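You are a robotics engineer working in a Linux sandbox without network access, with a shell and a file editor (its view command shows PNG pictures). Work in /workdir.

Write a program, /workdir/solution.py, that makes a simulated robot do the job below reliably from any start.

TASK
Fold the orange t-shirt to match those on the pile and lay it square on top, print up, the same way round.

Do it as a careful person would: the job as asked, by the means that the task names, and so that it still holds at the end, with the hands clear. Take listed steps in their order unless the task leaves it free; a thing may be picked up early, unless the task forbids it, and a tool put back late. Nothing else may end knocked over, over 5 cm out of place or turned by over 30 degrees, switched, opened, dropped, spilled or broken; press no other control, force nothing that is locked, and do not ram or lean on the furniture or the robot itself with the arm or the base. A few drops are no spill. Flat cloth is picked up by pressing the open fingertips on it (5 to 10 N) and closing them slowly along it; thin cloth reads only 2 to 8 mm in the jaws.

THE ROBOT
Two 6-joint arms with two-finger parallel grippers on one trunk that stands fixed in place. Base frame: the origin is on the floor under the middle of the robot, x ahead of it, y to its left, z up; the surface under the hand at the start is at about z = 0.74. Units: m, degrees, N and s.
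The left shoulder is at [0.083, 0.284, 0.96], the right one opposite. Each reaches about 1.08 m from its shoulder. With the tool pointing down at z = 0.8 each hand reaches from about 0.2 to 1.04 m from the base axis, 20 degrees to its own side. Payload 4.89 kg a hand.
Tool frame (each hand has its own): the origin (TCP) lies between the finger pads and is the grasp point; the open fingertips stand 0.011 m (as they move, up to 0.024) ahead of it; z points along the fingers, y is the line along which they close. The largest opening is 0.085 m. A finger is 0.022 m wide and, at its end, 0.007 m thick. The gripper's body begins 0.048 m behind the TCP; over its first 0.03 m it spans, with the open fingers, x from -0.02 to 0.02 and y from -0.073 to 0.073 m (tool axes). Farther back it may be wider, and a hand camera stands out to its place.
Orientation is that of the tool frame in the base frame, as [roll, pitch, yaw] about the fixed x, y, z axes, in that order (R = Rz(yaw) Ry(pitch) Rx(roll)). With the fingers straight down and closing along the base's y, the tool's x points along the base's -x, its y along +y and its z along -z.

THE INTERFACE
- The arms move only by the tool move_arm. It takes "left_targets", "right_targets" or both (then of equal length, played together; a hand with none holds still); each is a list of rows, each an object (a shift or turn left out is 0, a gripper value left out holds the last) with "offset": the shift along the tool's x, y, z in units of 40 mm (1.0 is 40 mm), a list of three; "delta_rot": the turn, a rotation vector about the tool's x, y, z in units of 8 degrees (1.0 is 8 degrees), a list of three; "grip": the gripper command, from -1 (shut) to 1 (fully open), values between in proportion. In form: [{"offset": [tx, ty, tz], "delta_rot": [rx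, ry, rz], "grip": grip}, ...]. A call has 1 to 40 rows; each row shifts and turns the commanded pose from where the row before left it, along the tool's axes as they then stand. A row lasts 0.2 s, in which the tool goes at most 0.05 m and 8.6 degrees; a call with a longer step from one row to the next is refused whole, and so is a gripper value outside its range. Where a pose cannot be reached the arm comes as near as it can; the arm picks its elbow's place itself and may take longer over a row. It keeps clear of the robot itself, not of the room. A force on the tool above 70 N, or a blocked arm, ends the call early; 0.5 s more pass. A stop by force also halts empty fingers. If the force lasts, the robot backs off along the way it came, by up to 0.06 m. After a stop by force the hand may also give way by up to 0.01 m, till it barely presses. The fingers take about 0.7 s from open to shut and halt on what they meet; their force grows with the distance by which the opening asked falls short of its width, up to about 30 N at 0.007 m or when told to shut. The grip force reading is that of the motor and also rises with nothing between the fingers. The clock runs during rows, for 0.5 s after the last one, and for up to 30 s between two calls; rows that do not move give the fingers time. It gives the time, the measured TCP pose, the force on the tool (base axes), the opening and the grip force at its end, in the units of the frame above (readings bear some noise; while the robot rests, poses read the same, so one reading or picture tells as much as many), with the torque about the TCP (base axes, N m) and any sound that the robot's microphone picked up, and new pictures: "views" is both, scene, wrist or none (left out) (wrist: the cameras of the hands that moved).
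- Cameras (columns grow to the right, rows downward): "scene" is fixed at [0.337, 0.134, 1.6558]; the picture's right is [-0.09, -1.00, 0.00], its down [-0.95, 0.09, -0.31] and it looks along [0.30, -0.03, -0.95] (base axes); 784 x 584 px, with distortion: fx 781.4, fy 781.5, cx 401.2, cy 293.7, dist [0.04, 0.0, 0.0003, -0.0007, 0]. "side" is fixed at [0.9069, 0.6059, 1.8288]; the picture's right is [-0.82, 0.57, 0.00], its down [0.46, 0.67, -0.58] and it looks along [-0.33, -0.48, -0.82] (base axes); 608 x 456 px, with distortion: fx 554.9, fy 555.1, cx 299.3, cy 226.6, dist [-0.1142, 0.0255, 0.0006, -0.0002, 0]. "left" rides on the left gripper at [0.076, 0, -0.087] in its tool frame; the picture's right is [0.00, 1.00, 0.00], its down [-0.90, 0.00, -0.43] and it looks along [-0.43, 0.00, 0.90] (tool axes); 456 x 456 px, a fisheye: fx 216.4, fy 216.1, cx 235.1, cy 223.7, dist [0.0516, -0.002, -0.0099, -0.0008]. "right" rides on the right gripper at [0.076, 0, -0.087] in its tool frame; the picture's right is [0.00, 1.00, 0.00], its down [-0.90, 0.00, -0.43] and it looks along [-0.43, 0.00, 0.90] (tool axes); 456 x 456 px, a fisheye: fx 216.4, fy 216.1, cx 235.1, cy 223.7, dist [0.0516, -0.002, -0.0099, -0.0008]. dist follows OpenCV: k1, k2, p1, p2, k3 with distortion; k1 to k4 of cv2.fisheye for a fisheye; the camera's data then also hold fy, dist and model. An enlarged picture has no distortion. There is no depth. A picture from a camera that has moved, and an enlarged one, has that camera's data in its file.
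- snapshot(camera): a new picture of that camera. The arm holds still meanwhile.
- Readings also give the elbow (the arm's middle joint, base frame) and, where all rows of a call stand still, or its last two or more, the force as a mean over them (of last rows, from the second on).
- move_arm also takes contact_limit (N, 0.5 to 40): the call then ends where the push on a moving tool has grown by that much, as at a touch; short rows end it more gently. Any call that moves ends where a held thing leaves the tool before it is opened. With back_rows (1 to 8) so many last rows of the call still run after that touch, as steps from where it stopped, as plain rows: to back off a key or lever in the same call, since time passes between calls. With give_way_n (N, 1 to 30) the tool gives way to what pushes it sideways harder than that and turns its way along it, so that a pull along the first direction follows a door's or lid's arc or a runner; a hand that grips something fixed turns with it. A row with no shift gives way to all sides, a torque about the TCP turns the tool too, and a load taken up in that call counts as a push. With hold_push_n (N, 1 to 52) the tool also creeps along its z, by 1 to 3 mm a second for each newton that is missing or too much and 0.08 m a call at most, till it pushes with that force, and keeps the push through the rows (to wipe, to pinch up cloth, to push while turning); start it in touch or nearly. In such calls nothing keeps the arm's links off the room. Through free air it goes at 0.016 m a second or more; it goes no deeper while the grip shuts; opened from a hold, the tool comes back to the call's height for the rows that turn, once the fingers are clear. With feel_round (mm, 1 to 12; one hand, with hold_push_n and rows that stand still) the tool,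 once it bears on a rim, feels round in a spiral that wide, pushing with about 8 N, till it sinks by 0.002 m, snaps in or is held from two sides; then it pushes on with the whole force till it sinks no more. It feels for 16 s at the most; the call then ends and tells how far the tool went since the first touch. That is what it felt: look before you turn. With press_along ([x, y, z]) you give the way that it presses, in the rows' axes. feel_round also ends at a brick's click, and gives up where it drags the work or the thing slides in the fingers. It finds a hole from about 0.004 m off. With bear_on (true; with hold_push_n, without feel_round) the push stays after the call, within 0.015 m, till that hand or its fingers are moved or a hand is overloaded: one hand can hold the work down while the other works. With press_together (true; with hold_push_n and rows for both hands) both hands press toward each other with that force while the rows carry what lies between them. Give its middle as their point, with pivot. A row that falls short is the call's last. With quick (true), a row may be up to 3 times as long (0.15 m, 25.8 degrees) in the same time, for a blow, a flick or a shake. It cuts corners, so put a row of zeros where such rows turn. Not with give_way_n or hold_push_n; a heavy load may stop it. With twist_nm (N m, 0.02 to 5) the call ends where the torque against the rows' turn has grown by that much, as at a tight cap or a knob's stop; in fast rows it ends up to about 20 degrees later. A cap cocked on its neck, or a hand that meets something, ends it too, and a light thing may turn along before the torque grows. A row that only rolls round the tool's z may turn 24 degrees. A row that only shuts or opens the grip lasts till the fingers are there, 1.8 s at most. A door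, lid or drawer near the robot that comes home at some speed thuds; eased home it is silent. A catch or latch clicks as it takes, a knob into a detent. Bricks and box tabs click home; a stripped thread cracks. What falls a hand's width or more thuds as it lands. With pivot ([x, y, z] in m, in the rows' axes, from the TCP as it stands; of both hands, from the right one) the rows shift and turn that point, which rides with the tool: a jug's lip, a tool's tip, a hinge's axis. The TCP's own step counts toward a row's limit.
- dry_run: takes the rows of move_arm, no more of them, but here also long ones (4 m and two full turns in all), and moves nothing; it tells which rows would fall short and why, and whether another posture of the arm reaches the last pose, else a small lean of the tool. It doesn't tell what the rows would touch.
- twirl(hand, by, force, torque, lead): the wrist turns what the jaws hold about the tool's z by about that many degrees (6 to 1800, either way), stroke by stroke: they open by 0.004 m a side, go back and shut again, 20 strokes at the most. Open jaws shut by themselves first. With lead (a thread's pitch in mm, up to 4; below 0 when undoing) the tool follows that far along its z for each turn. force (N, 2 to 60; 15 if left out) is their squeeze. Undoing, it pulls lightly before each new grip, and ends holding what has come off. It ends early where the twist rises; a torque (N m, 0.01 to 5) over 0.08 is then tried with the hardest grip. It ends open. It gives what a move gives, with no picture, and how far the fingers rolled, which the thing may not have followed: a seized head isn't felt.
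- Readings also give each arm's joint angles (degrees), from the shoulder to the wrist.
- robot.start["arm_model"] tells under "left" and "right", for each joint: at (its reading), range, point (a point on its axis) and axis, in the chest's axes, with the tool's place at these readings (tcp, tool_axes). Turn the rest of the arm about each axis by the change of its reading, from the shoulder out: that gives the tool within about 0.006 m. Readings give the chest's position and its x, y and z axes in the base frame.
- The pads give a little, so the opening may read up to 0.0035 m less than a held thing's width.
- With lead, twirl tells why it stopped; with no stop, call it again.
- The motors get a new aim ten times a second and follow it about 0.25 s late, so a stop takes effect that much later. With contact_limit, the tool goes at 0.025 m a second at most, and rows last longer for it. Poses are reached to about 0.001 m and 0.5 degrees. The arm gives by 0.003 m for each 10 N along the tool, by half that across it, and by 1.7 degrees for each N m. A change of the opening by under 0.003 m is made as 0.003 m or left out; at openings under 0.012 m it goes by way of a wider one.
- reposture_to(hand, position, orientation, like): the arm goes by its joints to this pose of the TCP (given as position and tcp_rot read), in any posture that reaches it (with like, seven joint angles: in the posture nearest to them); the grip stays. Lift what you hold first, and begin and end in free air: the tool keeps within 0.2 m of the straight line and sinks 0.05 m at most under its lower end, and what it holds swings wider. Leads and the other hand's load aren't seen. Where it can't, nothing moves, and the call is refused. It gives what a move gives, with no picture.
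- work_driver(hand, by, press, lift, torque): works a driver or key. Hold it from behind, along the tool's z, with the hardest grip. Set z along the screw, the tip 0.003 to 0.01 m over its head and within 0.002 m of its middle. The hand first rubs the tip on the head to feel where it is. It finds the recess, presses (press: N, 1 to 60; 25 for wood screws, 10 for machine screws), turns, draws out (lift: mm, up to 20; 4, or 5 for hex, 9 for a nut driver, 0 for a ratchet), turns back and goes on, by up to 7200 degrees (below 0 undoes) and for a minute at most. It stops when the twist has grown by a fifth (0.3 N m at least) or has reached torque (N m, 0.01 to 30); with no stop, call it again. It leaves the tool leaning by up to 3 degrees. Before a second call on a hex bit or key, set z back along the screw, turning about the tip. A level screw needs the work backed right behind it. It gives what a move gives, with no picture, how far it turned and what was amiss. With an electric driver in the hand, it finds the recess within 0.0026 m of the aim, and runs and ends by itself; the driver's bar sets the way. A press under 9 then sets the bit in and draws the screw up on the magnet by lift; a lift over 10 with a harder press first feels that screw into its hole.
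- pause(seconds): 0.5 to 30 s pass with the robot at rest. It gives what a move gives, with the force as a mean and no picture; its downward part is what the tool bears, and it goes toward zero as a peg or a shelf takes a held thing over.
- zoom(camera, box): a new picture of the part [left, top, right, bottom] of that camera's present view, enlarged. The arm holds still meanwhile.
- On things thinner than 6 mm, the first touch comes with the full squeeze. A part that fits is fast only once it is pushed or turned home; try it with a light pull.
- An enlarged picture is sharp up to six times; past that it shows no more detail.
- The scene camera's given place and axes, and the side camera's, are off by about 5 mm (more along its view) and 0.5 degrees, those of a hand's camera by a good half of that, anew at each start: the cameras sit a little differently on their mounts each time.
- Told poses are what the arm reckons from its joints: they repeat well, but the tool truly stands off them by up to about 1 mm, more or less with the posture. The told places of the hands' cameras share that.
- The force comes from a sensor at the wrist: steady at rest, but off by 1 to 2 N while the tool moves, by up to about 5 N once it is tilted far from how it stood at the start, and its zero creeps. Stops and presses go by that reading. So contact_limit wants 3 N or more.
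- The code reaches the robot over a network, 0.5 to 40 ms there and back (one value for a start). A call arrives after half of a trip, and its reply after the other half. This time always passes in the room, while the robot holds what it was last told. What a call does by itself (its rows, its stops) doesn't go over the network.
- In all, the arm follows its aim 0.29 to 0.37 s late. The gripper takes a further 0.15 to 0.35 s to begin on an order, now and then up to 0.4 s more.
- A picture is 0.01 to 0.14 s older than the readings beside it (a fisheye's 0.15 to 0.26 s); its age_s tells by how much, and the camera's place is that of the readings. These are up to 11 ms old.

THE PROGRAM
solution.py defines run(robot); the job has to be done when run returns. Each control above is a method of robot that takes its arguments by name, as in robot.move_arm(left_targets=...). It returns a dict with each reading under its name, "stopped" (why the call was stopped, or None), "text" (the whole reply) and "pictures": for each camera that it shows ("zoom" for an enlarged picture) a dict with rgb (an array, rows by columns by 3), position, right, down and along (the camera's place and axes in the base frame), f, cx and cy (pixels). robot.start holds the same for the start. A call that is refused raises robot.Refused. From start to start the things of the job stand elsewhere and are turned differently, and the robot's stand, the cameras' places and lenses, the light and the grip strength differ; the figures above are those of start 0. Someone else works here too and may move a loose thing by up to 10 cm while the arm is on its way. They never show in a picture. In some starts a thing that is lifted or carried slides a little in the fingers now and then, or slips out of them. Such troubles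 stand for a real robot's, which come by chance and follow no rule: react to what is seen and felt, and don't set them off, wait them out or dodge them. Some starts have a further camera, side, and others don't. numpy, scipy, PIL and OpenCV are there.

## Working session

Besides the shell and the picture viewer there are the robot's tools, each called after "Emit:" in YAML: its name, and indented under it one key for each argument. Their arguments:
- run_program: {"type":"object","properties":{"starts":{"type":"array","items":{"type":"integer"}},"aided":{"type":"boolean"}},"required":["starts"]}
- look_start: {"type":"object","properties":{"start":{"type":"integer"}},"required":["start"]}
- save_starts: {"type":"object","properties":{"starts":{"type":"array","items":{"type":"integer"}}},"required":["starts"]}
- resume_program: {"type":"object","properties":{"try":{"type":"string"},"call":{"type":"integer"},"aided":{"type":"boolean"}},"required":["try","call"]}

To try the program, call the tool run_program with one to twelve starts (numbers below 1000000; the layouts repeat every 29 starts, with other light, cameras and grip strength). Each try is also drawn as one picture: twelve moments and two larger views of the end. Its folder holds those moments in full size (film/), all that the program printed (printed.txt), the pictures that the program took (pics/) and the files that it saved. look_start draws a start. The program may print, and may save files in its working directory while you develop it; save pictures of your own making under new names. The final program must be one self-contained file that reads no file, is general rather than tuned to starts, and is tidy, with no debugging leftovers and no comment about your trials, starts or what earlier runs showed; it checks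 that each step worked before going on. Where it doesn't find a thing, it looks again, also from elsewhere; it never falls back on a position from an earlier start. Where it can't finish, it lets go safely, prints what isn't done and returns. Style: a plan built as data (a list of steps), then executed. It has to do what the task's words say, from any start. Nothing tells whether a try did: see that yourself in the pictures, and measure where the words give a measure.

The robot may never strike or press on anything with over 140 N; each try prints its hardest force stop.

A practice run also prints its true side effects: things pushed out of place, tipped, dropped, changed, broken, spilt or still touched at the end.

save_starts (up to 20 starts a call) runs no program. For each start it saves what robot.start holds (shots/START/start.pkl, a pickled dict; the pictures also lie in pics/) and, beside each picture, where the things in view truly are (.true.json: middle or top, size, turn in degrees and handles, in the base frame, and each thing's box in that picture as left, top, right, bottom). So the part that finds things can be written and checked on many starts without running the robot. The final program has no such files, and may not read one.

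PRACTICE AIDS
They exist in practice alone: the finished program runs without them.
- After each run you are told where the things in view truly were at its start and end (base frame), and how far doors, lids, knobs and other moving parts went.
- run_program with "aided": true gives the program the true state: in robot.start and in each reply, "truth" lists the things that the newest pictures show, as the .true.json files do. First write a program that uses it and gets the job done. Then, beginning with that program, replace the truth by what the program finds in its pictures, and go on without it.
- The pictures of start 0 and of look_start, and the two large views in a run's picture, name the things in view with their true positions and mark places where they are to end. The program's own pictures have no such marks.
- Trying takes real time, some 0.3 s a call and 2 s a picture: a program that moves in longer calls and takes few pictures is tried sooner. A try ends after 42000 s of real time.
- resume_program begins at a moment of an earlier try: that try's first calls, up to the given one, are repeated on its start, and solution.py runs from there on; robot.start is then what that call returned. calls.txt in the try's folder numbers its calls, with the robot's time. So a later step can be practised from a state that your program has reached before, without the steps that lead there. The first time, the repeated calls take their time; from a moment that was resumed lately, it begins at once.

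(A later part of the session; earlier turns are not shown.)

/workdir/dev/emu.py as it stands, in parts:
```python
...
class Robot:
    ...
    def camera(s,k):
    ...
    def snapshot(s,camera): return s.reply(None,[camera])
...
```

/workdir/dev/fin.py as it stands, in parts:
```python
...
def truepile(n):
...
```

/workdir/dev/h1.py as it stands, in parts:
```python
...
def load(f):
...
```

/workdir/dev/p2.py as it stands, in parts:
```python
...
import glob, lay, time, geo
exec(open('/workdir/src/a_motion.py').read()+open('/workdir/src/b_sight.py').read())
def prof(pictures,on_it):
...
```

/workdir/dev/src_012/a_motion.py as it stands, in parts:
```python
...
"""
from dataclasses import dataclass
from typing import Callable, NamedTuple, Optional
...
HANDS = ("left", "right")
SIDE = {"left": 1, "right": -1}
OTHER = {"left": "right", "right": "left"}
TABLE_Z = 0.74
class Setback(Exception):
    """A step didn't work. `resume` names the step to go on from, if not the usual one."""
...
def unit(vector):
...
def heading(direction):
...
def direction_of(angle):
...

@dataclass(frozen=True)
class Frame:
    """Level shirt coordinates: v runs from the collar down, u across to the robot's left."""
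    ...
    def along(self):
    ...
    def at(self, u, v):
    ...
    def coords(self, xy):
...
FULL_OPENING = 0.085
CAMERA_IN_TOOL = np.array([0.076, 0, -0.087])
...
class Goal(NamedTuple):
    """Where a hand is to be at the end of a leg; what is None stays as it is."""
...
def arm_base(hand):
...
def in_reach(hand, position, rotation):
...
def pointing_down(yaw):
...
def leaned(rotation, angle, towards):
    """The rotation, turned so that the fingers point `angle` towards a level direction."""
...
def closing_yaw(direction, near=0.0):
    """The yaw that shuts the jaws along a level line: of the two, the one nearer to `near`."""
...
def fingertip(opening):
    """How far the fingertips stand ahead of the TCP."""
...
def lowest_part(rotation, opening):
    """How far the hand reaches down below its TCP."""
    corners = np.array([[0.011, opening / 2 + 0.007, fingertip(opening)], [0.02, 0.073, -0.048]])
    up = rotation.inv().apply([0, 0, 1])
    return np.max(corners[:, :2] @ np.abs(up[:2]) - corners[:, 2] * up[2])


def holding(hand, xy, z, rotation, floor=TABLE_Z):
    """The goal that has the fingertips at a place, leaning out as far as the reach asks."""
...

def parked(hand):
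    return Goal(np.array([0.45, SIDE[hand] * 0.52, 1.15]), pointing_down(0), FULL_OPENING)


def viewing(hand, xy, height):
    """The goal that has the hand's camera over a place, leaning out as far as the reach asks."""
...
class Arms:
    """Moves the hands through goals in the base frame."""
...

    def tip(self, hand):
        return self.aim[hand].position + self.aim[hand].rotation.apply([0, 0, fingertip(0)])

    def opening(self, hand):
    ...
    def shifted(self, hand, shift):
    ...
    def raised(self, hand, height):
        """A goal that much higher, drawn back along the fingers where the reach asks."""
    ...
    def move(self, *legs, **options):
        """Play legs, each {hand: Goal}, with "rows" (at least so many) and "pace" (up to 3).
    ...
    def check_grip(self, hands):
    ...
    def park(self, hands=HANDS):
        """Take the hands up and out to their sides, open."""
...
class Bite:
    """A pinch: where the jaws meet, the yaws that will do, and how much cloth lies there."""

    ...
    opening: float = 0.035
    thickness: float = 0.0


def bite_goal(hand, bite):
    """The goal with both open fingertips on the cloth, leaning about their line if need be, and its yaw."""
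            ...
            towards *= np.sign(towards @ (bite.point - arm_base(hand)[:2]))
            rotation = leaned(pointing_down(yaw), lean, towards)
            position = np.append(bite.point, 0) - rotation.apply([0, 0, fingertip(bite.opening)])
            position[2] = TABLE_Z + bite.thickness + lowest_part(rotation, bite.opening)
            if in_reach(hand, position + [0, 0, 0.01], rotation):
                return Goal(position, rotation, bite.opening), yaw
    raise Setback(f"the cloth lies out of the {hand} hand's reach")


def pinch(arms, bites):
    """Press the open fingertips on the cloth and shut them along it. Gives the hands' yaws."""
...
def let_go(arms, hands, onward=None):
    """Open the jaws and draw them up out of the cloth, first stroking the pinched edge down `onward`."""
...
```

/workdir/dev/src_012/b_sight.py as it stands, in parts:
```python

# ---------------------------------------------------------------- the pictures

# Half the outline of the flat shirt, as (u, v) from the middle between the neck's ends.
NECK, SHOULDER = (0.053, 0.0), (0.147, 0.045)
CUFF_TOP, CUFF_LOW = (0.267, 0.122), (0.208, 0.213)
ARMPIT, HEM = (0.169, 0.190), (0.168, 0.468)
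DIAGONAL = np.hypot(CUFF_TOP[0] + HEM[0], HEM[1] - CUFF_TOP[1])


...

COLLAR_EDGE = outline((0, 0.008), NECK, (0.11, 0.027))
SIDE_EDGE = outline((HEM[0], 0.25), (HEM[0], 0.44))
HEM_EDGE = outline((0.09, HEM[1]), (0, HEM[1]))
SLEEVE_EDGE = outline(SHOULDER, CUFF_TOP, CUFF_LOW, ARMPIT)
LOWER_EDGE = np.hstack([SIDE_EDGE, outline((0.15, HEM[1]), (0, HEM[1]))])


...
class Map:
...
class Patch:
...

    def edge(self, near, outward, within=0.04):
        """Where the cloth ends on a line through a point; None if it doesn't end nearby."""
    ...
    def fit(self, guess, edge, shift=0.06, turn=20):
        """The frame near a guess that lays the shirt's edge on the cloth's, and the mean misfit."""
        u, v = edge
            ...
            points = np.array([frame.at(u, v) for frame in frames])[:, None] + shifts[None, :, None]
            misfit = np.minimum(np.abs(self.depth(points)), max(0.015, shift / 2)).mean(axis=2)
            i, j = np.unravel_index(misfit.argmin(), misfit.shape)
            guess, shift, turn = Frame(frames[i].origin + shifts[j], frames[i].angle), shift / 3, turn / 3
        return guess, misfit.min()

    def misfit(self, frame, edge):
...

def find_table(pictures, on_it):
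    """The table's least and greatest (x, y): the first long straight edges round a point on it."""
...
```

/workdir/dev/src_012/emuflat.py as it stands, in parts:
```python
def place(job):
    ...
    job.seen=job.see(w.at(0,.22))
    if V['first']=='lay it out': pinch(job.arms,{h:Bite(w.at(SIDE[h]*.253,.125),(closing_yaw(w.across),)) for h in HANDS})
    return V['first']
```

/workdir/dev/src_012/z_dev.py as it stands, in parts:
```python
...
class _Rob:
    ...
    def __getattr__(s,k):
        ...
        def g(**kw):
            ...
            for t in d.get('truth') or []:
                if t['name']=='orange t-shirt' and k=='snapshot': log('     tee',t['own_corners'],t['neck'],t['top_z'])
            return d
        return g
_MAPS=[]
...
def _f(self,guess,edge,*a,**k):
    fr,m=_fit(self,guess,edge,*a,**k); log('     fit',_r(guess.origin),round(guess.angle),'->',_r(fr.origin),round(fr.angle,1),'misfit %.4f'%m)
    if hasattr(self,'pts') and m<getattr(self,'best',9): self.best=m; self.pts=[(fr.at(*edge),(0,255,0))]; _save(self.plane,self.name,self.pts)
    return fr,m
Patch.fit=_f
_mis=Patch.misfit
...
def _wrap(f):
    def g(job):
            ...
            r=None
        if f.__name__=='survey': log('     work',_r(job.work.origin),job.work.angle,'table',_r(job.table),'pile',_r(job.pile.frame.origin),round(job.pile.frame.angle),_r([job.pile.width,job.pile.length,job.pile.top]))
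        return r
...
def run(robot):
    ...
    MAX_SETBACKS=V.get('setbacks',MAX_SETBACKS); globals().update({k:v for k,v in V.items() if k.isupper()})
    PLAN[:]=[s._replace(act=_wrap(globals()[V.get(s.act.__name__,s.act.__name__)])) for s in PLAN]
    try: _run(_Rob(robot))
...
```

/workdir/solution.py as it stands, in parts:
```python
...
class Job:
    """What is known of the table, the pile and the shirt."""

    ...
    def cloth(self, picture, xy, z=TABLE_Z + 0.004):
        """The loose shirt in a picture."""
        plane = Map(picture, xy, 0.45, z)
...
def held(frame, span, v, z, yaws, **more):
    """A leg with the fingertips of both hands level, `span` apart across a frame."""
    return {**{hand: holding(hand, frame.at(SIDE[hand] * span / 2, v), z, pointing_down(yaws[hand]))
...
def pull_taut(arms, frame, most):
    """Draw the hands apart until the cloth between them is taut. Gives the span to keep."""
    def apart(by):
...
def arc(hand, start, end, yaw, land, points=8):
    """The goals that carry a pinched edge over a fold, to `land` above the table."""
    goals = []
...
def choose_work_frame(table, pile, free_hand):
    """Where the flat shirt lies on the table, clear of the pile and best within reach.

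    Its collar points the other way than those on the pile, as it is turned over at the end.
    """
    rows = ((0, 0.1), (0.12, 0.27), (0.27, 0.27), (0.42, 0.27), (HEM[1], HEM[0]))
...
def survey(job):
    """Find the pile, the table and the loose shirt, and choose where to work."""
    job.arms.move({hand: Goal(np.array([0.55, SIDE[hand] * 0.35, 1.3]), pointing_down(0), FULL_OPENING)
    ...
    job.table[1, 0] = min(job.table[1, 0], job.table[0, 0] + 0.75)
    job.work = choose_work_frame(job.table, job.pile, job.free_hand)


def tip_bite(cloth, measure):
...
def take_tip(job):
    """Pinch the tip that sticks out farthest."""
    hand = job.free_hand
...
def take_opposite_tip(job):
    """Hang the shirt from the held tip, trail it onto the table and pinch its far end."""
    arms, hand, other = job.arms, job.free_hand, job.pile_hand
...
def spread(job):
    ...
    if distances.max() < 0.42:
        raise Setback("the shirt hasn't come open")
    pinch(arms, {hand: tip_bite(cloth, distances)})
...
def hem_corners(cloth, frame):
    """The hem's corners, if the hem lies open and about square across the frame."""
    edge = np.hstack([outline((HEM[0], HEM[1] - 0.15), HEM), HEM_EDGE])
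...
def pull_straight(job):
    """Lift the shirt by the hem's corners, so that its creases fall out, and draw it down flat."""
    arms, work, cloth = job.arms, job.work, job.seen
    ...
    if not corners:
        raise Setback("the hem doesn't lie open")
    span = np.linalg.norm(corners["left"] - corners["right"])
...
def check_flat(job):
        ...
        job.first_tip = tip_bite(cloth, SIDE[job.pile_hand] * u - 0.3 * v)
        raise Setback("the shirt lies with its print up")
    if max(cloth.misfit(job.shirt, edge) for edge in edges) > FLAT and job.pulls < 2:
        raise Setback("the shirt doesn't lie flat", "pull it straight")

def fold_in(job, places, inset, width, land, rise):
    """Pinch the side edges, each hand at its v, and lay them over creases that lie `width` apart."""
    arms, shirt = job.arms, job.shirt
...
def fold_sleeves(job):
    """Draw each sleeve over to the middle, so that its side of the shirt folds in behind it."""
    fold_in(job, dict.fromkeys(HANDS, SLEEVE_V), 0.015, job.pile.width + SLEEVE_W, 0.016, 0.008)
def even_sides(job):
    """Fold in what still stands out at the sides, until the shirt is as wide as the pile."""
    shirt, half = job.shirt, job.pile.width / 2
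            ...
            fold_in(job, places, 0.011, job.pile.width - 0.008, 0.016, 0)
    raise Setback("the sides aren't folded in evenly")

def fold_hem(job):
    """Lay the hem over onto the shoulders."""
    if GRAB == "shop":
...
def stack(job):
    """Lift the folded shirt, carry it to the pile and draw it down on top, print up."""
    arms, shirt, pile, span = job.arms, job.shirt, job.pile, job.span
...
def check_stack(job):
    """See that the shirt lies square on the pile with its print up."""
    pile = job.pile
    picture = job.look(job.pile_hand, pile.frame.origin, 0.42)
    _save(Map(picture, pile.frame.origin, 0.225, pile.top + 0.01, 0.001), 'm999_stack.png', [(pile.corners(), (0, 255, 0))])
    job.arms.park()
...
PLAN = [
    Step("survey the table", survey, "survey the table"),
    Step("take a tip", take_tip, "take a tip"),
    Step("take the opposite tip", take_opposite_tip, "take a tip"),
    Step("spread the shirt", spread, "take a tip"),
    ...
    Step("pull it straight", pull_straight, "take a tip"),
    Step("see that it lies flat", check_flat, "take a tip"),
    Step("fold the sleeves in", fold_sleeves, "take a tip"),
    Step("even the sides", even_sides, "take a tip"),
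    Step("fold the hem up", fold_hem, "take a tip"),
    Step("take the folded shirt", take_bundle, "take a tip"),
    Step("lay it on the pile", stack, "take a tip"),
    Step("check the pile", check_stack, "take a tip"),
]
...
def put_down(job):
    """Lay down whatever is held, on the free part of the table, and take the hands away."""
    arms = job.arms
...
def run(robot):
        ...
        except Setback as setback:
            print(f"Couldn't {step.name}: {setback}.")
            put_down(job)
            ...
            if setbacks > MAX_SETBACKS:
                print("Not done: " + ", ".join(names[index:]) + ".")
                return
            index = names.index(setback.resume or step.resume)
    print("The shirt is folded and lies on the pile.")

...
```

```bash
cd /workdir && python3 - <<'E'
import re
a=open('src/a_motion.py').read()
a=a.replace('''    up = rotation.inv().apply([0, 0, 1])
    return np.max(corners[:, :2] @ np.abs(up[:2]) - corners[:, 2] * up[2])
''','''    up = rotation.inv().apply([0, 0, 1])
    return max(*(corners[:, :2] @ np.abs(up[:2]) - corners[:, 2] * up[2]), 0.025 - CAMERA_IN_TOOL @ up)
''')
a=a.replace('''def parked(hand):''','''def touching(xy, z, rotation, opening):
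    """The goal that has the fingertips over a place and the hand's lowest part at height z."""
    position = np.append(xy, 0) - rotation.apply([0, 0, fingertip(opening)])
    position[2] = z + lowest_part(rotation, opening)
    return Goal(position, rotation, opening)


def parked(hand):''')
a=a.replace('''    thickness: float = 0.0

''','''    thickness: float = 0.0
    floor: float = TABLE_Z

''')
a=a.replace('''            rotation = leaned(pointing_down(yaw), lean, towards)
            position = np.append(bite.point, 0) - rotation.apply([0, 0, fingertip(bite.opening)])
            position[2] = TABLE_Z + bite.thickness + lowest_part(rotation, bite.opening)
            if in_reach(hand, position + [0, 0, 0.01], rotation):
                return Goal(position, rotation, bite.opening), yaw
''','''            rotation = leaned(pointing_down(yaw), lean, towards)
            goal = touching(bite.point, bite.floor + bite.thickness, rotation, bite.opening)
            if in_reach(hand, goal.position + [0, 0, 0.01], rotation):
                return goal, yaw
''')
open('src/a_motion.py','w').write(a)

b=open('src/b_sight.py').read()
b=b.replace('''NECK, SHOULDER = (0.053, 0.0), (0.147, 0.045)
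CUFF_TOP, CUFF_LOW = (0.267, 0.122), (0.208, 0.213)
ARMPIT, HEM = (0.169, 0.190), (0.168, 0.468)
DIAGONAL = np.hypot(CUFF_TOP[0] + HEM[0], HEM[1] - CUFF_TOP[1])
''','''NECK, CUFF, HEM = (0.053, 0.0), (0.267, 0.122), (0.173, 0.476)
DIAGONAL = np.hypot(CUFF[0] + HEM[0], HEM[1] - CUFF[1])
''')
b=b.replace("COLLAR_EDGE = outline((0, 0.008), NECK, (0.11, 0.027))","COLLAR_EDGE = outline((0, 0.01), (0.02, 0.01), NECK, (0.11, 0.027))")
b=b.replace('''SLEEVE_EDGE = outline(SHOULDER, CUFF_TOP, CUFF_LOW, ARMPIT)
LOWER_EDGE = np.hstack([SIDE_EDGE, outline((0.15, HEM[1]), (0, HEM[1]))])
''','')
b=b.replace('''lays the shirt's edge on the cloth's, and the mean misfit."""''','''lays the shirt's edge on the cloth's."""''')
b=b.replace('''            misfit = np.minimum(np.abs(self.depth(points)), max(0.015, shift / 2)).mean(axis=2)
''','''            misfit = np.mean(np.minimum(np.abs(self.depth(points)), max(0.015, shift / 2)) ** 2, axis=2)
''').replace("        return guess, misfit.min()\n","        return guess\n")
i=b.index('    def edge(self, near'); j=b.index('    def tip(self'); b=b[:i]+b[j:]
i=b.index('@dataclass\nclass Pile'); j=b.index('def find_table')
b=b[:i]+'''def rise_of(spots, pictures, z):
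    """How far above height z a thing lies that two pictures show at these spots of that plane, and where."""
    cameras = [np.asarray(picture["position"]) for picture in pictures]
    slopes = [(spot - camera[:2]) / (camera[2] - z) for spot, camera in zip(spots, cameras)]
    apart = slopes[0] - slopes[1]
    rise = (spots[0] - spots[1]) @ apart / (apart @ apart)
    return rise, spots[0] - rise * slopes[0]


@dataclass(frozen=True)
class Pile:
    """The pile: the frame at its middle, its size, the height of its top and the v of its print's gear."""

    frame: Frame
    width: float
    length: float
    top: float
    gear: float

    def corners(self, margin=0.0):
        return self.frame.at(np.array([1, 1, -1, -1]) * (self.width / 2 + margin),
                             np.array([1, -1, -1, 1]) * (self.length / 2 + margin))

    def distance(self, xy):
        u, v = self.frame.coords(xy)
        return np.hypot(np.maximum(np.abs(u) - self.width / 2, 0), np.maximum(np.abs(v) - self.length / 2, 0))

    def moved(self, shift):
        return replace(self, frame=Frame(self.frame.origin + shift, self.frame.angle))


def spot_print(pictures, z):
    """The frame at the gear of the clearest print, anywhere in the pictures."""
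    found = [find_print(Map(picture, (0.65, 0), 0.75, z, 0.005), range(0, 360, 10)) for picture in pictures]
    gear, match = max(found, key=lambda pair: pair[1])
    if match < 0.5:
        raise Setback("the pile isn't to be seen")
    return gear


def place_print(pictures, near, z):
    """The frame at the gear and its height, from two pictures of one camera. `near` and z are guesses."""
    found = [find_print(Map(picture, near.origin, 0.24, z), near.angle + np.arange(-30, 31, 3))
             for picture in pictures]
    if min(match for _, match in found) < 0.5:
        raise Setback("the pile's print isn't to be seen")
    gears = [find_print(Map(picture, gear.origin, 0.13, z, 0.001), gear.angle + np.arange(-3, 3.1))[0]
             for picture, (gear, _) in zip(pictures, found)]
    rise, spot = rise_of([gear.origin for gear in gears], pictures, z)
    return Frame(spot, np.mean([gear.angle for gear in gears])), z + rise


def measure_pile(picture, gear, top):
    """The pile round its print, as a picture from above shows it."""
    plane = Map(picture, gear.origin, 0.2, top - 0.015)
    u, v = gear.coords(plane.xy)
    cloth = Patch(plane, (np.abs(u) < 0.14) & (np.abs(v) < 0.16))
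    right, left = np.median([cloth.sides(gear, v) for v in np.linspace(-0.08, 0.04, 7)], axis=0)
    collar, fold = np.median([cloth.ends(gear, u) for u in np.linspace(-0.06, 0.06, 7)], axis=0)
    middle = (collar + fold) / 2
    return Pile(Frame(gear.at((left + right) / 2, middle), gear.angle), left - right, fold - collar, top, -middle)


'''+b[j:]
open('src/b_sight.py','w').write(b)
a=open('src/a_motion.py').read().replace('from dataclasses import dataclass','from dataclasses import dataclass, replace'); open('src/a_motion.py','w').write(a)
E
cat > src/c_job.py <<'E'


# ---------------------------------------------------------------- the job

TOLERANCE = 0.025       # of the folded shirt's size and edges
PILE_GUESS = TABLE_Z + 0.06
ORDER, HEM_W, CORNER_V, SLEEVE_V, SLEEVE_W, HEM_AT, OVER, BEYOND = "hem", 0.19, 0.455, 0.14, 0.008, 0.02, 0.03, 0.03


class Job:
    """What is known of the table, the pile and the shirt."""

    def __init__(self, robot):
        self.robot = robot
        self.arms = Arms(robot)
        self.pile_hand, self.free_hand = HANDS
        self.table = None       # its least and greatest (x, y)
        self.pile = None
        self.pushed = np.zeros(2)   # how far the hands have pushed the pile
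        self.work = None        # the frame in which the shirt is to be folded
        self.seen = None        # the shirt's patch at the last look
        self.shirt = None       # the frame in which it lies
        self.first_tip = None   # a bite chosen for the next start from a tip
        self.surveys = self.relays = self.pulls = 0

    def picture(self, hand):
        return self.robot.snapshot(camera=hand)["pictures"][hand]

    def look(self, hand, xy, height, park=True):
        """A picture from one hand's camera; the other hand goes out of the way unless it holds the shirt."""
        other = {OTHER[hand]: parked(OTHER[hand])} if park else {}
        self.arms.move({hand: viewing(hand, xy, height), **other, "pace": 2}, {hand: Goal()})
        return self.picture(hand)

    def cloth(self, picture, xy, z=TABLE_Z + 0.004):
        """The loose shirt in a picture."""
        plane = Map(picture, xy, 0.45, z)
        self.seen = Patch(plane, ~plane.cover(self.pile.corners(0.012), self.pile.top))
        return self.seen

    def see(self, xy, height=0.52, z=TABLE_Z + 0.004):
        return self.cloth(self.look(self.free_hand, xy, height), xy, z)

    def see_beside(self, xy, height):
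        """The shirt, while the free hand holds it."""
        return self.cloth(self.look(self.pile_hand, xy, height, park=False), xy)

    def see_print(self, near, z):
        """The gear on top of the pile, its height, and a picture from right above it."""
        places = near.origin - [0, SIDE[self.pile_hand] * 0.16], near.origin
        pictures = [self.look(self.pile_hand, xy, 0.42) for xy in places][::-1]
        return *place_print(pictures, near, z), pictures[0]

    def see_pile(self, near, z):
        gear, top, picture = self.see_print(near, z)
        self.pile = measure_pile(picture, gear, top)

    def on_table(self, xy, margin):
        return np.all((xy > self.table[0] + margin) & (xy < self.table[1] - margin), axis=-1)

    def tip_bite(self, hand, measure):
        """A pinch of the tip at which a measure of the shirt's points is greatest, of those the hand can get at."""
        points = self.seen.points
        free = self.on_table(points, 0.01) & (self.pile.distance(points) > 0.04)
        free &= np.linalg.norm(points - arm_base(hand)[:2], axis=1) < 1.05
        if not free.any():
            raise Setback(f"the {hand} hand can't get at the shirt")
        tip, inward = self.seen.tip(np.where(free, measure, -np.inf))
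        return Bite(tip + 0.014 * inward, tuple(closing_yaw(inward) + turn for turn in (0, 30, -30, 60, -60)))


def held(frame, span, v, z, yaws, floor=TABLE_Z):
    """A leg with the fingertips of both hands level, `span` apart across a frame."""
    return {hand: holding(hand, frame.at(SIDE[hand] * span / 2, v), z, pointing_down(yaws[hand]), floor)
            for hand in HANDS}


def arc(hand, start, end, yaw, land, points=8):
    """The goals that carry a pinched edge over a fold, to `land` above the table."""
    goals = []
    for part in np.linspace(0, 1, points + 1)[1:]:
        way = (1 - np.cos(np.pi * part)) / 2
        rise = 0.45 * np.sin(np.pi * part) + 0.55 * (1 - abs(2 * way - 1))
        z = TABLE_Z + part * land + 0.85 * rise * np.linalg.norm(end - start) / 2
        goals.append(holding(hand, start + way * (end - start), z, pointing_down(yaw)))
    return goals


# ---- finding things

def choose_work_frame(table, pile, free_hand):
    """Where the flat shirt lies on the table, clear of the pile and best within reach.

    Its collar points the other way than those on the pile, as it is turned over at the end.
    """
    rows = ((0, 0.1), (0.12, 0.27), (0.27, 0.27), (0.42, 0.27), (HEM[1], HEM[0]))
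    u, v = np.array([(u, v) for v, half in rows for u in np.linspace(-half, half, 5)]
                    + [(0.31 * SIDE[free_hand], 0.16)]).T
    necks = np.dstack(np.meshgrid(np.arange(0.25, 1, 0.01), np.arange(-0.45, 0.45, 0.01))).reshape(-1, 1, 2)
    straight = 0 if pile.frame.along[0] < 0 else 180
    best, least = None, np.inf
    for turn in range(-20, 21, 5):
        frame = Frame(np.zeros(2), straight + turn)
        points = necks + frame.at(u, v)
        off_table = np.maximum(table[0] - points, points - table[1]).max(axis=(1, 2))
        cost = 40 * np.maximum(off_table + 0.025, 0) + 10 * np.maximum(off_table + 0.08, 0) ** 2
        cost += 20 * np.maximum(0.08 - pile.distance(points).min(axis=1), 0) + 0.002 * abs(turn)
        for hand in HANDS:
            bites = necks + frame.at(SIDE[hand] * np.array([0.08, 0.08, 0]), np.array([0, HEM[1], 0.16]))
            reach = np.linalg.norm(bites - arm_base(hand)[:2], axis=2)
            cost += np.sum(12 * (reach - np.clip(reach, 0.42, 0.86)) ** 2 + 0.5 * (reach - 0.65) ** 2, axis=1)
        if cost.min() < least:
            best, least = Frame(necks[cost.argmin(), 0], frame.angle), cost.min()
    return best


def overview(job):
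    """A picture of the table from each hand, from another place each time."""
    x, y = ((0.55, 0.35), (0.65, 0.25), (0.5, 0.48))[job.surveys % 3]
    job.surveys += 1
    job.arms.move({hand: Goal(np.array([x, SIDE[hand] * y, 1.3]), pointing_down(0), FULL_OPENING)
                   for hand in HANDS}, {"left": Goal()})
    return {hand: job.picture(hand) for hand in HANDS}


def survey(job):
    """Find the pile, the table and the loose shirt, and choose where to work."""
    pictures = overview(job)
    gear = spot_print(pictures.values(), PILE_GUESS)
    job.pile_hand, job.free_hand = HANDS if gear.origin[1] > 0 else HANDS[::-1]
    job.see_pile(gear, PILE_GUESS)
    cloth = job.cloth(pictures[job.free_hand], np.array([0.65, 0]))
    job.table = find_table(pictures.values(), (gear.origin + cloth.middle) / 2)
    job.table[1, 0] = min(job.table[1, 0], job.table[0, 0] + 0.75)
    job.work = choose_work_frame(job.table, job.pile, job.free_hand)


def find_shirt(job):
    """Look for the shirt anew. If it isn't on the table, take it off the pile."""
    pictures = overview(job)
    for hand in (job.free_hand, job.pile_hand):
        with suppress(Setback):
            job.cloth(pictures[hand], np.array([0.65, 0.2 * SIDE[hand]]))
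            return
    pile = job.pile
    near = pile.frame.at(SIDE[job.pile_hand] * 0.06, pile.length / 2 - 0.05)
    pinch(job.arms, {job.pile_hand: Bite(near, (closing_yaw(pile.frame.along),), 0.04, 0.005, pile.top)})
    job.arms.move({job.pile_hand: job.arms.raised(job.pile_hand, 0.4)})
    put_down(job)
    job.see(job.work.at(0, 0.23))


# ---- spreading the shirt

def take_tip(job):
    """Pinch the tip that sticks out farthest."""
    hand = job.free_hand
    if job.first_tip is None:
        cloth = job.see(job.seen.middle, 0.45)
        offsets = cloth.points - cloth.middle
        job.first_tip = job.tip_bite(hand, np.linalg.norm(offsets, axis=1) + 0.2 * SIDE[hand] * offsets[:, 1])
    bite, job.first_tip = job.first_tip, None
    pinch(job.arms, {hand: bite})
    job.relays = job.pulls = 0


def take_opposite_tip(job):
    """Hang the shirt from the held tip, trail it onto the table and pinch its far end."""
    arms, hand = job.arms, job.free_hand
    down = pointing_down(closing_yaw(job.work.across) - 55)

    def over(u, height):
        return {hand: holding(hand, job.work.at(SIDE[hand] * u, 0.16), TABLE_Z + height, down)}

    arms.move({hand: arms.raised(hand, 0.2)}, over(-0.25, 0.62))
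    arms.move(over(-0.19, 0.56), over(0.1, 0.47), over(0.37, 0.24))
    arms.check_grip([hand])
    cloth = job.see_beside(job.work.at(-SIDE[hand] * 0.08, 0.16), 0.36)
    distances = np.linalg.norm(cloth.points - arms.tip(hand)[:2], axis=1)
    pinch(arms, {job.pile_hand: job.tip_bite(job.pile_hand, distances)})


def pull_taut(arms, frame):
    """Draw the hands apart until the cloth between them is taut. Gives the span to keep."""
    def span():
        return np.linalg.norm(arms.tip("left") - arms.tip("right"))

    most = (DIAGONAL + 0.01 - span()) / 2
    arms.move({hand: arms.shifted(hand, np.append(SIDE[hand] * most * frame.across, 0)) for hand in HANDS},
              contact_limit=3)
    arms.check_grip(HANDS)
    return span() - 0.008


def hem_corners(cloth, frame):
    """The hem's corners, if the hem lies open and about square across the frame."""
    edge = np.hstack([outline((HEM[0], HEM[1] - 0.15), HEM), HEM_EDGE])
    hem = np.percentile(frame.coords(cloth.points)[1], 98)
    body = cloth.fit(Frame(frame.at(0, hem - HEM[1]), frame.angle), edge)
    if cloth.misfit(body, edge) > 0.009:
        return None
    us, vs = body.coords(cloth.points)
    return {hand: cloth.tip((vs + SIDE[hand] * us) * (vs > HEM[1] - 0.06))[0] for hand in HANDS}


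def start_over_from(job, place, why):
    """Start again with the tip near a place in the free hand."""
    outward = unit(place - job.seen.middle)
    job.first_tip = job.tip_bite(job.free_hand, -np.linalg.norm(job.seen.points - place - 0.1 * outward, axis=1))
    raise Setback(why, "take a tip")


def lay_out(job):
    """Stretch the shirt between its tips and draw it down onto the table.

    Held by both cuffs, it comes to lie with its hem open. If not, one hand takes the next tip.
    """
    arms, work, hand = job.arms, job.work, job.pile_hand
    yaws = {hand: closing_yaw(work.across), job.free_hand: closing_yaw(work.across) - 90}
    start = next((v for v in np.arange(0.45, 0.3, -0.01) if all(held(work, 0.54, v, TABLE_Z + 0.39, yaws).values())), 0.3)
    arms.move({hand: arms.raised(hand, 0.12) for hand in HANDS}, held(work, 0.47, start, TABLE_Z + 0.39, yaws))
    span = pull_taut(arms, work)
    path = ((start - 0.1, 0.305, 0), (0.1, 0.07, 0), (0.07, 0.016, 0.012))
    arms.move(*[held(work, span - slack, v, TABLE_Z + height, yaws) for v, height, slack in path])
    arms.check_grip(HANDS)
    released = arms.tip(hand)[:2]
    let_go(arms, [hand])
    cloth = job.see_beside(work.at(SIDE[hand] * 0.05, 0.24), 0.45)
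    if hem_corners(cloth, work):
        let_go(arms, [job.free_hand])
        return None
    distances = np.linalg.norm(cloth.points - arms.tip(job.free_hand)[:2], axis=1)
    distances *= work.coords(cloth.points)[1] > 0.23
    job.relays += 1
    if distances.max() < 0.42 or job.relays > 2:
        start_over_from(job, released, "the shirt hasn't come open")
    pinch(arms, {hand: job.tip_bite(hand, distances)})
    return "lay it out"


def pull_straight(job):
    """Lift the shirt by the hem's corners, so that its creases fall out, and draw it down flat."""
    arms, work = job.arms, job.work
    corners = hem_corners(job.seen, work)
    if not corners:
        raise Setback("the hem doesn't lie open")
    span = np.linalg.norm(corners["left"] - corners["right"])
    yaws = pinch(arms, {hand: Bite(corner - 0.012 * SIDE[hand] * work.across - 0.014 * work.along,
                                   (closing_yaw(work.across),)) for hand, corner in corners.items()})
    job.pulls += 1
    path = ((-0.056, 0.48), (0.034, 0.43), (0.424, 0.07), (0.454, 0.014))
    legs = [held(work, span - 0.03, v, TABLE_Z + height, yaws) for v, height in path]
    arms.move(legs[0])
    arms.move(*legs[1:])
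    arms.check_grip(HANDS)
    let_go(arms, HANDS)


def check_flat(job):
    """See that the shirt lies flat with its print down, and find the line from its neck to its hem."""
    cloth = job.see(job.work.at(0, 0.23))
    edges = [COLLAR_EDGE, one_side(SIDE_EDGE, 1), one_side(SIDE_EDGE, -1), HEM_EDGE]
    body = cloth.fit(job.work, np.hstack(edges))
    if cloth.print_area > 0.002:
        start_over_from(job, body.at(SIDE[job.pile_hand] * CUFF[0], CUFF[1]), "the shirt lies with its print up")
    if max(cloth.misfit(body, edge) for edge in edges) > 0.015:
        raise Setback("the shirt doesn't lie flat", "pull it straight" if job.pulls < 2 else None)
    neck = cloth.fit(body, COLLAR_EDGE, 0.02, 8).origin
    job.shirt = Frame(neck, heading(body.at(0, HEM[1]) - neck))
    job.flat = cloth


# ---- folding it

def fold_in(job, places, inset, width, land, flat=None):
    """Pinch the side edges, each hand at its v, and lay them over creases that lie `width` apart."""
    arms, shirt = job.arms, job.shirt
    bites, ends = {}, {}
    for hand, v in places.items():
        now, was = (max(SIDE[hand] * np.array(cloth.sides(shirt, v))) - inset for cloth in (job.seen, flat or job.seen))
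        bites[hand] = Bite(shirt.at(SIDE[hand] * now, v), (closing_yaw(shirt.across),))
        ends[hand] = shirt.at(SIDE[hand] * (width - was), v)
    yaws = pinch(arms, bites)
    for hand, bite in bites.items():
        arms.move(*[{hand: goal} for goal in arc(hand, bite.point, ends[hand], yaws[hand], land)])
        arms.check_grip([hand])
        let_go(arms, [hand], -SIDE[hand] * shirt.across)
        arms.move({hand: arms.shifted(hand, np.append(SIDE[hand] * 0.26 * shirt.across, 0.03)), "pace": 2})
        land += 0.006
    job.see(shirt.at(0, 0.23), z=TABLE_Z + 0.008)


def fold_corners(job):
    """Lay the hem's corners over towards the middle."""
    v = min(job.flat.ends(job.shirt, u)[1] for u in (-0.14, 0.14)) - HEM[1] + CORNER_V
    fold_in(job, dict.fromkeys(HANDS, v), 0.013, HEM_W, 0.016)


def fold_sleeves(job):
    """Draw each sleeve over to the middle, so that its side of the shirt folds in behind it."""
    fold_in(job, dict.fromkeys(HANDS, SLEEVE_V), 0.015, job.pile.width + SLEEVE_W, 0.016, job.flat)


def even_sides(job):
    """Fold in what still stands out at the sides, until the shirt is as wide as the pile."""
    shirt, half = job.shirt, job.pile.width / 2
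    vs = np.array([0.435, 0.38, 0.32, 0.26, 0.2, 0.15, 0.1, 0.065])
    for last in (False, False, True):
        right, left = np.array([job.seen.sides(shirt, v) for v in vs]).T
        excess = {"left": left - half, "right": -right - half}
        log('     excess', _r(excess["left"]), _r(excess["right"]))
        places = {hand: vs[np.argmax(excess[hand] + 0.02 * vs)] for hand in HANDS if excess[hand].max() > 0.018}
        if not places:
            return
        if not last:
            fold_in(job, places, 0.011, job.pile.width - 0.008, 0.016)
    raise Setback("the sides aren't folded in evenly")


def fold_hem(job):
    """Lay the hem over onto the shoulders."""
    arms, shirt, cloth = job.arms, job.shirt, job.seen
    collar = np.mean([cloth.ends(shirt, u)[0] for u in (-0.06, -0.05, 0.05, 0.06)])
    chest = np.mean([cloth.sides(shirt, collar + v) for v in (0.06, 0.1, 0.14)])
    right, left = cloth.sides(shirt, collar + 0.44)
    half = max((left - right) / 2 - 0.025, 0.068)
    bites, ends = {}, {}
    for hand in HANDS:
        u = (left + right) / 2 + SIDE[hand] * half
        point = shirt.at(u, cloth.ends(shirt, u)[1] - 0.015)
        choices = closing_yaw(shirt.along, -90 * SIDE[hand]), heading(point - arm_base(hand)[:2])
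        bites[hand] = Bite(point, choices, 0.04, 0.002)
        ends[hand] = shirt.at(chest + SIDE[hand] * half, collar + HEM_AT)
    yaws = pinch(arms, bites)
    arcs = [arc(hand, bites[hand].point, ends[hand], yaws[hand], 0.026) for hand in HANDS]
    arms.move(*[dict(zip(HANDS, goals)) for goals in zip(*arcs)])
    arms.check_grip(HANDS)
    let_go(arms, HANDS, -shirt.along)


# ---- laying it on the pile

def laying(pile, span, length, yaws):
    """The legs that draw the hanging shirt down onto the pile, collar first; None if they are out of reach."""
    end = length - BEYOND
    for over in (OVER, 0.015):
        path = ((-over, length + 0.025), (0.035, end - 0.03), (0.11, end - 0.095), (end - 0.05, 0.07), (end, 0.032))
        legs = [held(pile.frame, span, x - length / 2, pile.top + z, yaws, pile.top + 0.01) for x, z in path]
        if all(goal for leg in legs for goal in leg.values()):
            tips = [goal.position + goal.rotation.apply([0, 0, fingertip(0)]) for goal in legs[-1].values()]
            if max(tip[2] for tip in tips) < pile.top + 0.045:
                return legs
    return None


def within_reach(pile):
    yaws = {hand: closing_yaw(pile.frame.along, -90 * SIDE[hand]) for hand in HANDS}
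    return laying(pile, pile.width - 0.04, pile.length + 0.015, yaws) is not None


def pushing(hand, pile, way, distance):
    """The legs in which two fingertips push the pile at its foot, along an axis; None if out of reach."""
    foot = pile.frame.origin - way * (np.abs(pile.frame.coords(pile.frame.origin + way)) @ (pile.width, pile.length) / 2 + 0.011)
    yaw = heading(way) if abs(heading(way)) < 125 else heading(-way)
    path = ((-0.04, 0.13, 1), (-0.04, 0.005, 1), (distance, 0.005, int(distance / 0.012) + 4),
            (distance - 0.04, 0.005, 1), (distance - 0.04, 0.13, 1))
    for lean in (30, 20, 10, 0):
        rotation = leaned(pointing_down(yaw), lean, way)
        legs = [{hand: touching(foot + ahead * way, TABLE_Z + height, rotation, 0.06), "rows": rows}
                for ahead, height, rows in path]
        if all(in_reach(hand, leg[hand].position, rotation) for leg in legs):
            return legs
    return None


def axes(pile):
    return [direction_of(pile.frame.angle + turn) for turn in (0, 90, 180, 270)]


def push_pile(job, way, distance):
    """Push the pile along one of its axes. Gives how far its print has gone, and the picture that shows it."""
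    hand, pile = job.pile_hand, job.pile
    legs = pushing(hand, pile, way, distance)
    if legs is None:
        raise Setback("the pile can't be pushed from here")
    job.arms.move(legs[0])
    job.arms.move(*legs[1:])
    job.pushed = job.pushed + distance * way
    job.pile = pile.moved(distance * way)


def draw_pile_near(job):
    """See where the pile lies now. If one hand can't reach across it, push it nearer for the time being."""
    job.see_pile(job.pile.frame, job.pile.top)
    pile = job.pile
    if within_reach(pile):
        return None
    for distance in np.arange(0.03, 0.3, 0.01):
        for way in axes(pile):
            there = pile.moved(distance * way)
            if (job.on_table(there.corners(), -0.02).all() and there.distance(job.shirt.at(0, 0.12)) > 0.19
                    and within_reach(pile.moved((distance - 0.015) * way))
                    and pushing(job.pile_hand, pile, way, distance) and pushing(job.pile_hand, there, -way, distance)):
                push_pile(job, way, distance)
                return "have the pile within reach"
    raise Setback("the pile is out of reach")


def take_bundle(job):
    """See that the folded shirt has the pile's size, and pinch the two corners of its folded end."""
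    shirt = job.shirt
    cloth = job.see(shirt.at(0, 0.12), 0.4, TABLE_Z + 0.012)
    right, left = np.median([cloth.sides(shirt, v) for v in np.linspace(0.06, 0.19, 5)], axis=0)
    collar, fold = np.median([cloth.ends(shirt, u) for u in np.linspace(-0.06, 0.06, 7)], axis=0)
    log('     bundle', _r([left, right, collar, fold]))
    job.shirt = shirt = Frame(shirt.at((left + right) / 2, collar), shirt.angle)
    job.span, job.length = max(left - right - 0.05, 0.14), fold - collar + 0.012
    if max(abs(left - right - job.pile.width), abs(job.length - job.pile.length)) > TOLERANCE:
        raise Setback("the folded shirt hasn't the pile's size")
    bites = {}
    for hand in HANDS:
        u = SIDE[hand] * job.span / 2
        point = shirt.at(u, cloth.ends(shirt, u)[1] - 0.015)
        choices = closing_yaw(shirt.along, -90 * SIDE[hand]), heading(point - arm_base(hand)[:2])
        bites[hand] = Bite(point, choices, 0.04, 0.005)
    job.yaws = pinch(job.arms, bites)


def stack(job):
    """Lift the folded shirt, carry it to the pile and draw it down on top, print up."""
    arms, shirt, pile, span, length = job.arms, job.shirt, job.pile, job.span, job.length
    turn = (pile.frame.angle - shirt.angle) % 360 - 180
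    legs = laying(pile, span, length, {hand: yaw + turn for hand, yaw in job.yaws.items()})
    if legs is None:
        raise Setback("the pile is out of reach")
    lift = ((0.15, 0.85), (0.02, 0.99), (0.02, pile.top + length + 0.035))
    arms.move(*[held(shirt, span, v, z, job.yaws) for v, z in lift])
    arms.move(legs[0], {"left": Goal()})
    arms.check_grip(HANDS)
    arms.move(*legs[1:3])
    arms.move(*legs[3:])
    let_go(arms, HANDS, pile.frame.along)


def check_stack(job):
    """See that the shirt lies square on the pile with its print up."""
    pile = job.pile
    gear, top, picture = job.see_print(pile.frame, pile.top + 0.02)
    plane = Map(picture, pile.frame.origin, 0.25, pile.top + 0.008)
    u, v = pile.frame.coords(Patch(plane).points)
    gear_u, gear_v = pile.frame.coords(gear.origin)
    log('     stack rise', _r(top - pile.top), 'gear', _r([gear_u, gear_v - pile.gear]), 'turn', gear.angle - pile.frame.angle,
        'out', _r([u.max() - pile.width / 2, -u.min() - pile.width / 2, -v.min() - pile.length / 2, v.max() - pile.length / 2]))
    _save(Map(picture, pile.frame.origin, 0.225, pile.top + 0.01, 0.001), 'm999_stack.png', [(pile.corners(), (0, 255, 0))])
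    if not 0.006 < top - pile.top < 0.05:
        raise Setback("the shirt doesn't lie flat on the pile")
    off = abs(gear_u), abs(gear_v - pile.gear), np.abs(u).max() - pile.width / 2, np.abs(v).max() - pile.length / 2
    if max(off) > TOLERANCE or abs(gear.angle - pile.frame.angle) > 10:
        raise Setback("the shirt doesn't lie square on the pile")


def return_pile(job):
    """Push the pile back to its place, if it was moved, and take the hands away."""
    if np.linalg.norm(job.pushed) > 0.02:
        way = max(axes(job.pile), key=lambda way: -job.pushed @ way)
        before, top, _ = job.see_print(job.pile.frame, job.pile.top + 0.02)
        home = before.origin - job.pushed
        push_pile(job, way, -job.pushed @ way)
        job.pushed = job.see_print(job.pile.frame, top)[0].origin - home
        log('     pushed', _r(job.pushed))
        if np.linalg.norm(job.pushed) > 0.025:
            raise Setback("the pile isn't back in its place")
    job.arms.park()


class Step(NamedTuple):
    """`act` may give the name of the step to do next; `resume` names the one to go on from when it fails."""

    name: str
    act: Callable
    resume: str = "find the shirt"


PLAN = [
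    Step("survey the table", survey, "survey the table"),
    Step("find the shirt", find_shirt),
    Step("take a tip", take_tip),
    Step("take the opposite tip", take_opposite_tip),
    Step("lay it out", lay_out),
    Step("pull it straight", pull_straight),
    Step("see that it lies flat", check_flat),
    Step("fold the hem's corners in", fold_corners),
    Step("fold the sleeves in", fold_sleeves),
    Step("even the sides", even_sides),
    Step("fold the hem up", fold_hem),
    Step("have the pile within reach", draw_pile_near, "have the pile within reach"),
    Step("take the folded shirt", take_bundle),
    Step("lay it on the pile", stack),
    Step("check the pile", check_stack),
    Step("leave the pile in its place", return_pile, "leave the pile in its place"),
]
MAX_SETBACKS = 8


def put_down(job):
    """Lay down whatever is held, on the free part of the table, and take the hands away."""
    arms = job.arms
    holders = [hand for hand in HANDS if 0.0004 <= arms.opening(hand) < 0.02]
    with suppress(Setback):
        if any(arms.tip(hand)[2] > TABLE_Z + 0.06 for hand in holders):
            if len(holders) == 1:
                arms.park([OTHER[holders[0]]])
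            offsets = {hand: arms.tip(hand)[:2] - np.mean([arms.tip(h)[:2] for h in holders], axis=0) for hand in holders}
            arms.move({hand: arms.raised(hand, max(0, TABLE_Z + 0.5 - arms.tip(hand)[2])) for hand in holders},
                      *[{hand: holding(hand, job.work.at(0, v) + offsets[hand], TABLE_Z + height, pointing_down(0))
                         for hand in holders} for v, height in ((0.3, 0.5), (0.15, 0.03))])
    with suppress(Setback):
        if holders:
            let_go(arms, holders)
    with suppress(Setback):
        arms.park()


def run(robot):
    job = Job(robot)
    names = [step.name for step in PLAN]
    index = setbacks = 0
    while index < len(PLAN):
        step = PLAN[index]
        try:
            following = step.act(job)
            index = names.index(following) if following else index + 1
        except Setback as setback:
            print(f"Couldn't {step.name}: {setback}.")
            put_down(job)
            setbacks += 1
            if setbacks > MAX_SETBACKS:
                with suppress(Setback):
                    return_pile(job)
                print("Not done: " + ", ".join(names[index:]) + ".")
                return
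            index = names.index(setback.resume or step.resume)
    print("The shirt is folded and lies on the pile.")
E
sed -i 's/^from dataclasses import dataclass, replace/from contextlib import suppress\nfrom dataclasses import dataclass, replace/' src/a_motion.py
python3 - <<'E'
p='/workdir/src/c_job.py'; s=open(p).read()
s=s.replace('''    job.work = choose_work_frame(job.table, job.pile, job.free_hand)
''','''    job.work = choose_work_frame(job.table, job.pile, job.free_hand)
    return "take a tip"
''')
open(p,'w').write(s)
p='/workdir/src/z_dev.py'; s=open(p).read()
s=s.replace("fr,m=_fit(self,guess,edge,*a,**k);","fr=_fit(self,guess,edge,*a,**k); m=_mis(self,fr,edge);").replace("    return fr,m\n","    return fr\n")
s=s.replace("    if hasattr(self,'pts') and m<getattr(self,'best',9): self.best=m; self.pts=[(fr.at(*edge),(0,255,0))]","    if hasattr(self,'pts'): self.pts+=[(fr.at(*edge),(0,255,0) if not self.pts else (255,255,255))]")
s=s.replace("""                if t['name']=='orange t-shirt' and k=='snapshot': log('     tee',t['own_corners'],t['neck'],t['top_z'])
""","""                if t['name']=='orange t-shirt' and k=='snapshot': log('     tee',t['own_corners'],t['neck'],t['top_z'])
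                if t['name'].startswith('folded') and k=='snapshot' and 'pile' in _STEP[0]+'pile'*(_STEP[0] in ('survey','check_stack')): log('     truepile',t.get('middle') or t.get('centre'),t['yaw'])
""")
s=s.replace("if f.__name__=='survey': log('     work'","if f.__name__=='draw_pile_near': log('     now',_r(job.pile.frame.origin),round(job.pile.frame.angle,1),_r([job.pile.width,job.pile.length,job.pile.top,job.pile.gear]),'pushed',_r(job.pushed))\n        if f.__name__=='check_flat' and job.shirt: log('     shirt',_r(job.shirt.origin,4),round(job.shirt.angle,2))\n        if f.__name__=='survey': log('     work'")
s=s.replace("    PLAN[:]=","    if ORDER!='hem': PLAN[7],PLAN[8]=PLAN[8],PLAN[7]\n    PLAN[:]=")
open(p,'w').write(s)
E
cat > dev/reach.py <<'E'
import sys; sys.path.insert(0,'/workdir/dev'); from fin import *
import h1; G=h1.g
def lean(g): return -1 if g is None else round(np.degrees(np.arccos(-g.rotation.apply([0,0,1])[2])))
def table(n):
    for f in glob.glob(f'/workdir/shots/{n}/pics/*.true.json'):
        x=json.load(open(f)); 
    return None
class J: pass
X0=eval(open('/workdir/dev/tables.txt').read())
for n in (map(int,sys.argv[1:]) if sys.argv[1:] else range(29)):
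    t=truepile(n); pile=Pile(Frame(np.array((t.get('middle') or t.get('centre'))[:2]),t['yaw']-90),.215,.244,.8,0); tb=np.array(X0[n])
    ph,fh=HANDS if pile.frame.origin[1]>0 else HANDS[::-1]; w=choose_work_frame(tb,pile,fh); out=[]
    for v,u,yaw in ((.462,.16,'a'),(.14,.22,'a'),(.455,.08,'l'),(.23,.08,'l')):
        for h in HANDS:
            p=w.at(SIDE[h]*u,v); ys=(closing_yaw(w.across),) if yaw=='a' else (closing_yaw(w.along,-90*SIDE[h]),heading(p-arm_base(h)[:2]))
            try: g,y=bite_goal(h,Bite(p,ys)); out.append(str(lean(g))+('*' if y!=ys[0] else ''))
            except Setback: out.append('X')
    ys={h:closing_yaw(w.across) for h in HANDS}
    o2=[max(lean(g) if g else 99 for g in held(w,s,v,TABLE_Z+z,ys).values()) for s,v,z in ((.54,.3,.39),(.54,.07,.016),(.31,-.056,.48),(.31,.454,.014))]
    o2+=[lean(holding(fh,w.at(SIDE[fh]*u,.16),TABLE_Z+z,pointing_down(closing_yaw(w.across)-55))) for u,z in ((-.25,.62),(.37,.24))]
    j=J(); j.table=tb; j.pile=pile; j.pile_hand=ph; j.shirt=w; j.see_pile=lambda *a:0; j.on_table=lambda xy,m:Job.on_table(j,xy,m); res=[]
    def pp(job,way,d): res.extend([round(heading(way)),round(d,2),lean(pushing(ph,pile,way,d)[0][ph]),lean(pushing(ph,pile.moved(way*d),-way,d)[0][ph])]); job.pile=pile.moved(way*d)
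    G['push_pile']=pp
    try: draw_pile_near(j)
    except Setback: res=['X']
    L=laying(j.pile,.165,.244,{h:closing_yaw(pile.frame.along,-90*SIDE[h]) for h in HANDS})
    print(n,'pile',pile.frame.origin.round(2),round(pile.frame.angle),'work',w.origin.round(2),w.angle,' '.join(out),o2,'lay',L and [max(map(lean,L[k].values())) for k in (0,-1)],res)
E
cat > dev/tables.py <<'E'
import sys; sys.path.insert(0,'/workdir/dev'); import emu, numpy as np
print(open('/workdir/dev/emu.py').read()[:2600])
E
python3 dev/tables.py; grep -n "table\|put_pile" dev/emu.py | head -20
```

```text
"""Offline stand-in for the robot: own cloth, own renderer."""
import sys; sys.path.insert(0,'/workdir/dev')
import numpy as np, cv2, pickle, copy, time, os
from scipy.spatial.transform import Rotation as Rot
import kin, render, lay
from cloth import *
HANDS=('left','right'); DT=0.01
EDGE={0:.396,1:.186,2:.499,3:.447,4:.34,5:.356,6:.19,7:.548,8:.448,9:.351,10:.496,11:.446,13:.19,14:.498,15:.497,16:.349,18:.445,19:.186,21:.244,22:.193,23:.19,24:.35,25:.502,26:.29,27:.2,28:.40}
def ext(w): return np.interp(w,[0,.02,.04,.06,.085],[.0242,.0243,.0228,.019,.011])
def Rz(a): return Rot.from_euler('z',a,degrees=True).as_matrix()
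class Refused(Exception): pass
class Robot:
    Refused=Refused
    def __init__(s,n,seed=0,aided=False,params=None,heap=None,slip=0.0):
        s.rng=np.random.default_rng(seed*100+n); s.aided=aided; s.n=n; s.slip=slip
        st=pickle.load(open(f'/workdir/shots/{n}/start.pkl','rb')); tee,pl,_=lay.layout(n); s.pl=pl
        pc=np.array(pl[-1]['centre']); hc=tee['centre']
        x0=EDGE.get(n,0.2 if pc[1]>0 else max(0.2,min(hc[0],pc[0])-0.24)); yc=pc[1]-np.sign(pc[1])*0.36
        s.tab=(x0,x0+.75,yc-.7,yc+.7); s.room=render.room(s.tab)
        s.params=params or {}; s.c=c=Cloth(**s.params)
        c.set_box(0,np.array([x0+.375,yc,.641]),np.eye(3),np.array([.375,.7,.1]),c.mut); c.set_box(2,np.array([.6,0,-.5]),np.eye(3),np.array([3,3,.5]),.5); c.nb=3
        s.put_pile(np.zeros(2))
        if heap is not None:
            X=np.load(f'/workdir/dev/heaps/{heap}.npy'); tip=X[c.corners[3]]; want=np.array(tee['own_corners'][3])-hc
            X=X@Rz(np.degrees(np.arctan2(want[1],want[0])-np.arctan2(tip[1],tip[0]))).T+[hc[0],hc[1],0]; c.x[:,:3]=X-ORG
        s.cam={k:{a:b for a,b in p.items() if a!='rgb'} for k,p in st['pictures'].items()}; s.size={k:p['rgb'].shape[1::-1] for k,p in st['pictures'].items()}
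        s.err={k:(s.rng.normal(0,.0015,3),Rot.from_rotvec(s.rng.normal(0,.003,3)).as_matrix()) for k in s.cam}
        s.cmd={h:(np.array(st[h+'_position']),Rot.from_euler('xyz',st[h+'_tcp_rot'],degrees=True)) for h in HANDS}
        s.p={h:s.cmd[h][0].copy() for h in HANDS}; s.R={h:s.cmd[h][1].as_matrix() for h in HANDS}
        s.w={h:.085 for h in HANDS}; s.wc=dict(s.w); s.held={h:None for h in HANDS}; s.closing={h:False for h in HANDS}; s.F={h:np.zeros(3) for h in HANDS}
        s.t=0; s.calm=99; s.calls=0; s.film=[]; s.warned=set(); s.awake=0; s.longest=0; s.notes=[]; s.filmdt=None; s.model=st['arm_model']
        s.start=s.reply(None,list(s.cam)); s.start['arm_model']=s.model
    def put_pile(s,d):
        for p in s.pl: p['centre']=
22:        s.put_pile(np.zeros(2))
33:    def put_pile(s,d):
115:                    if j>1 and e[2]-r<floor-(.008 if j==7 else 0): s.warn(h+'low',f'{h} part {j} touches {"pile" if floor>.75 else "table"}')
```

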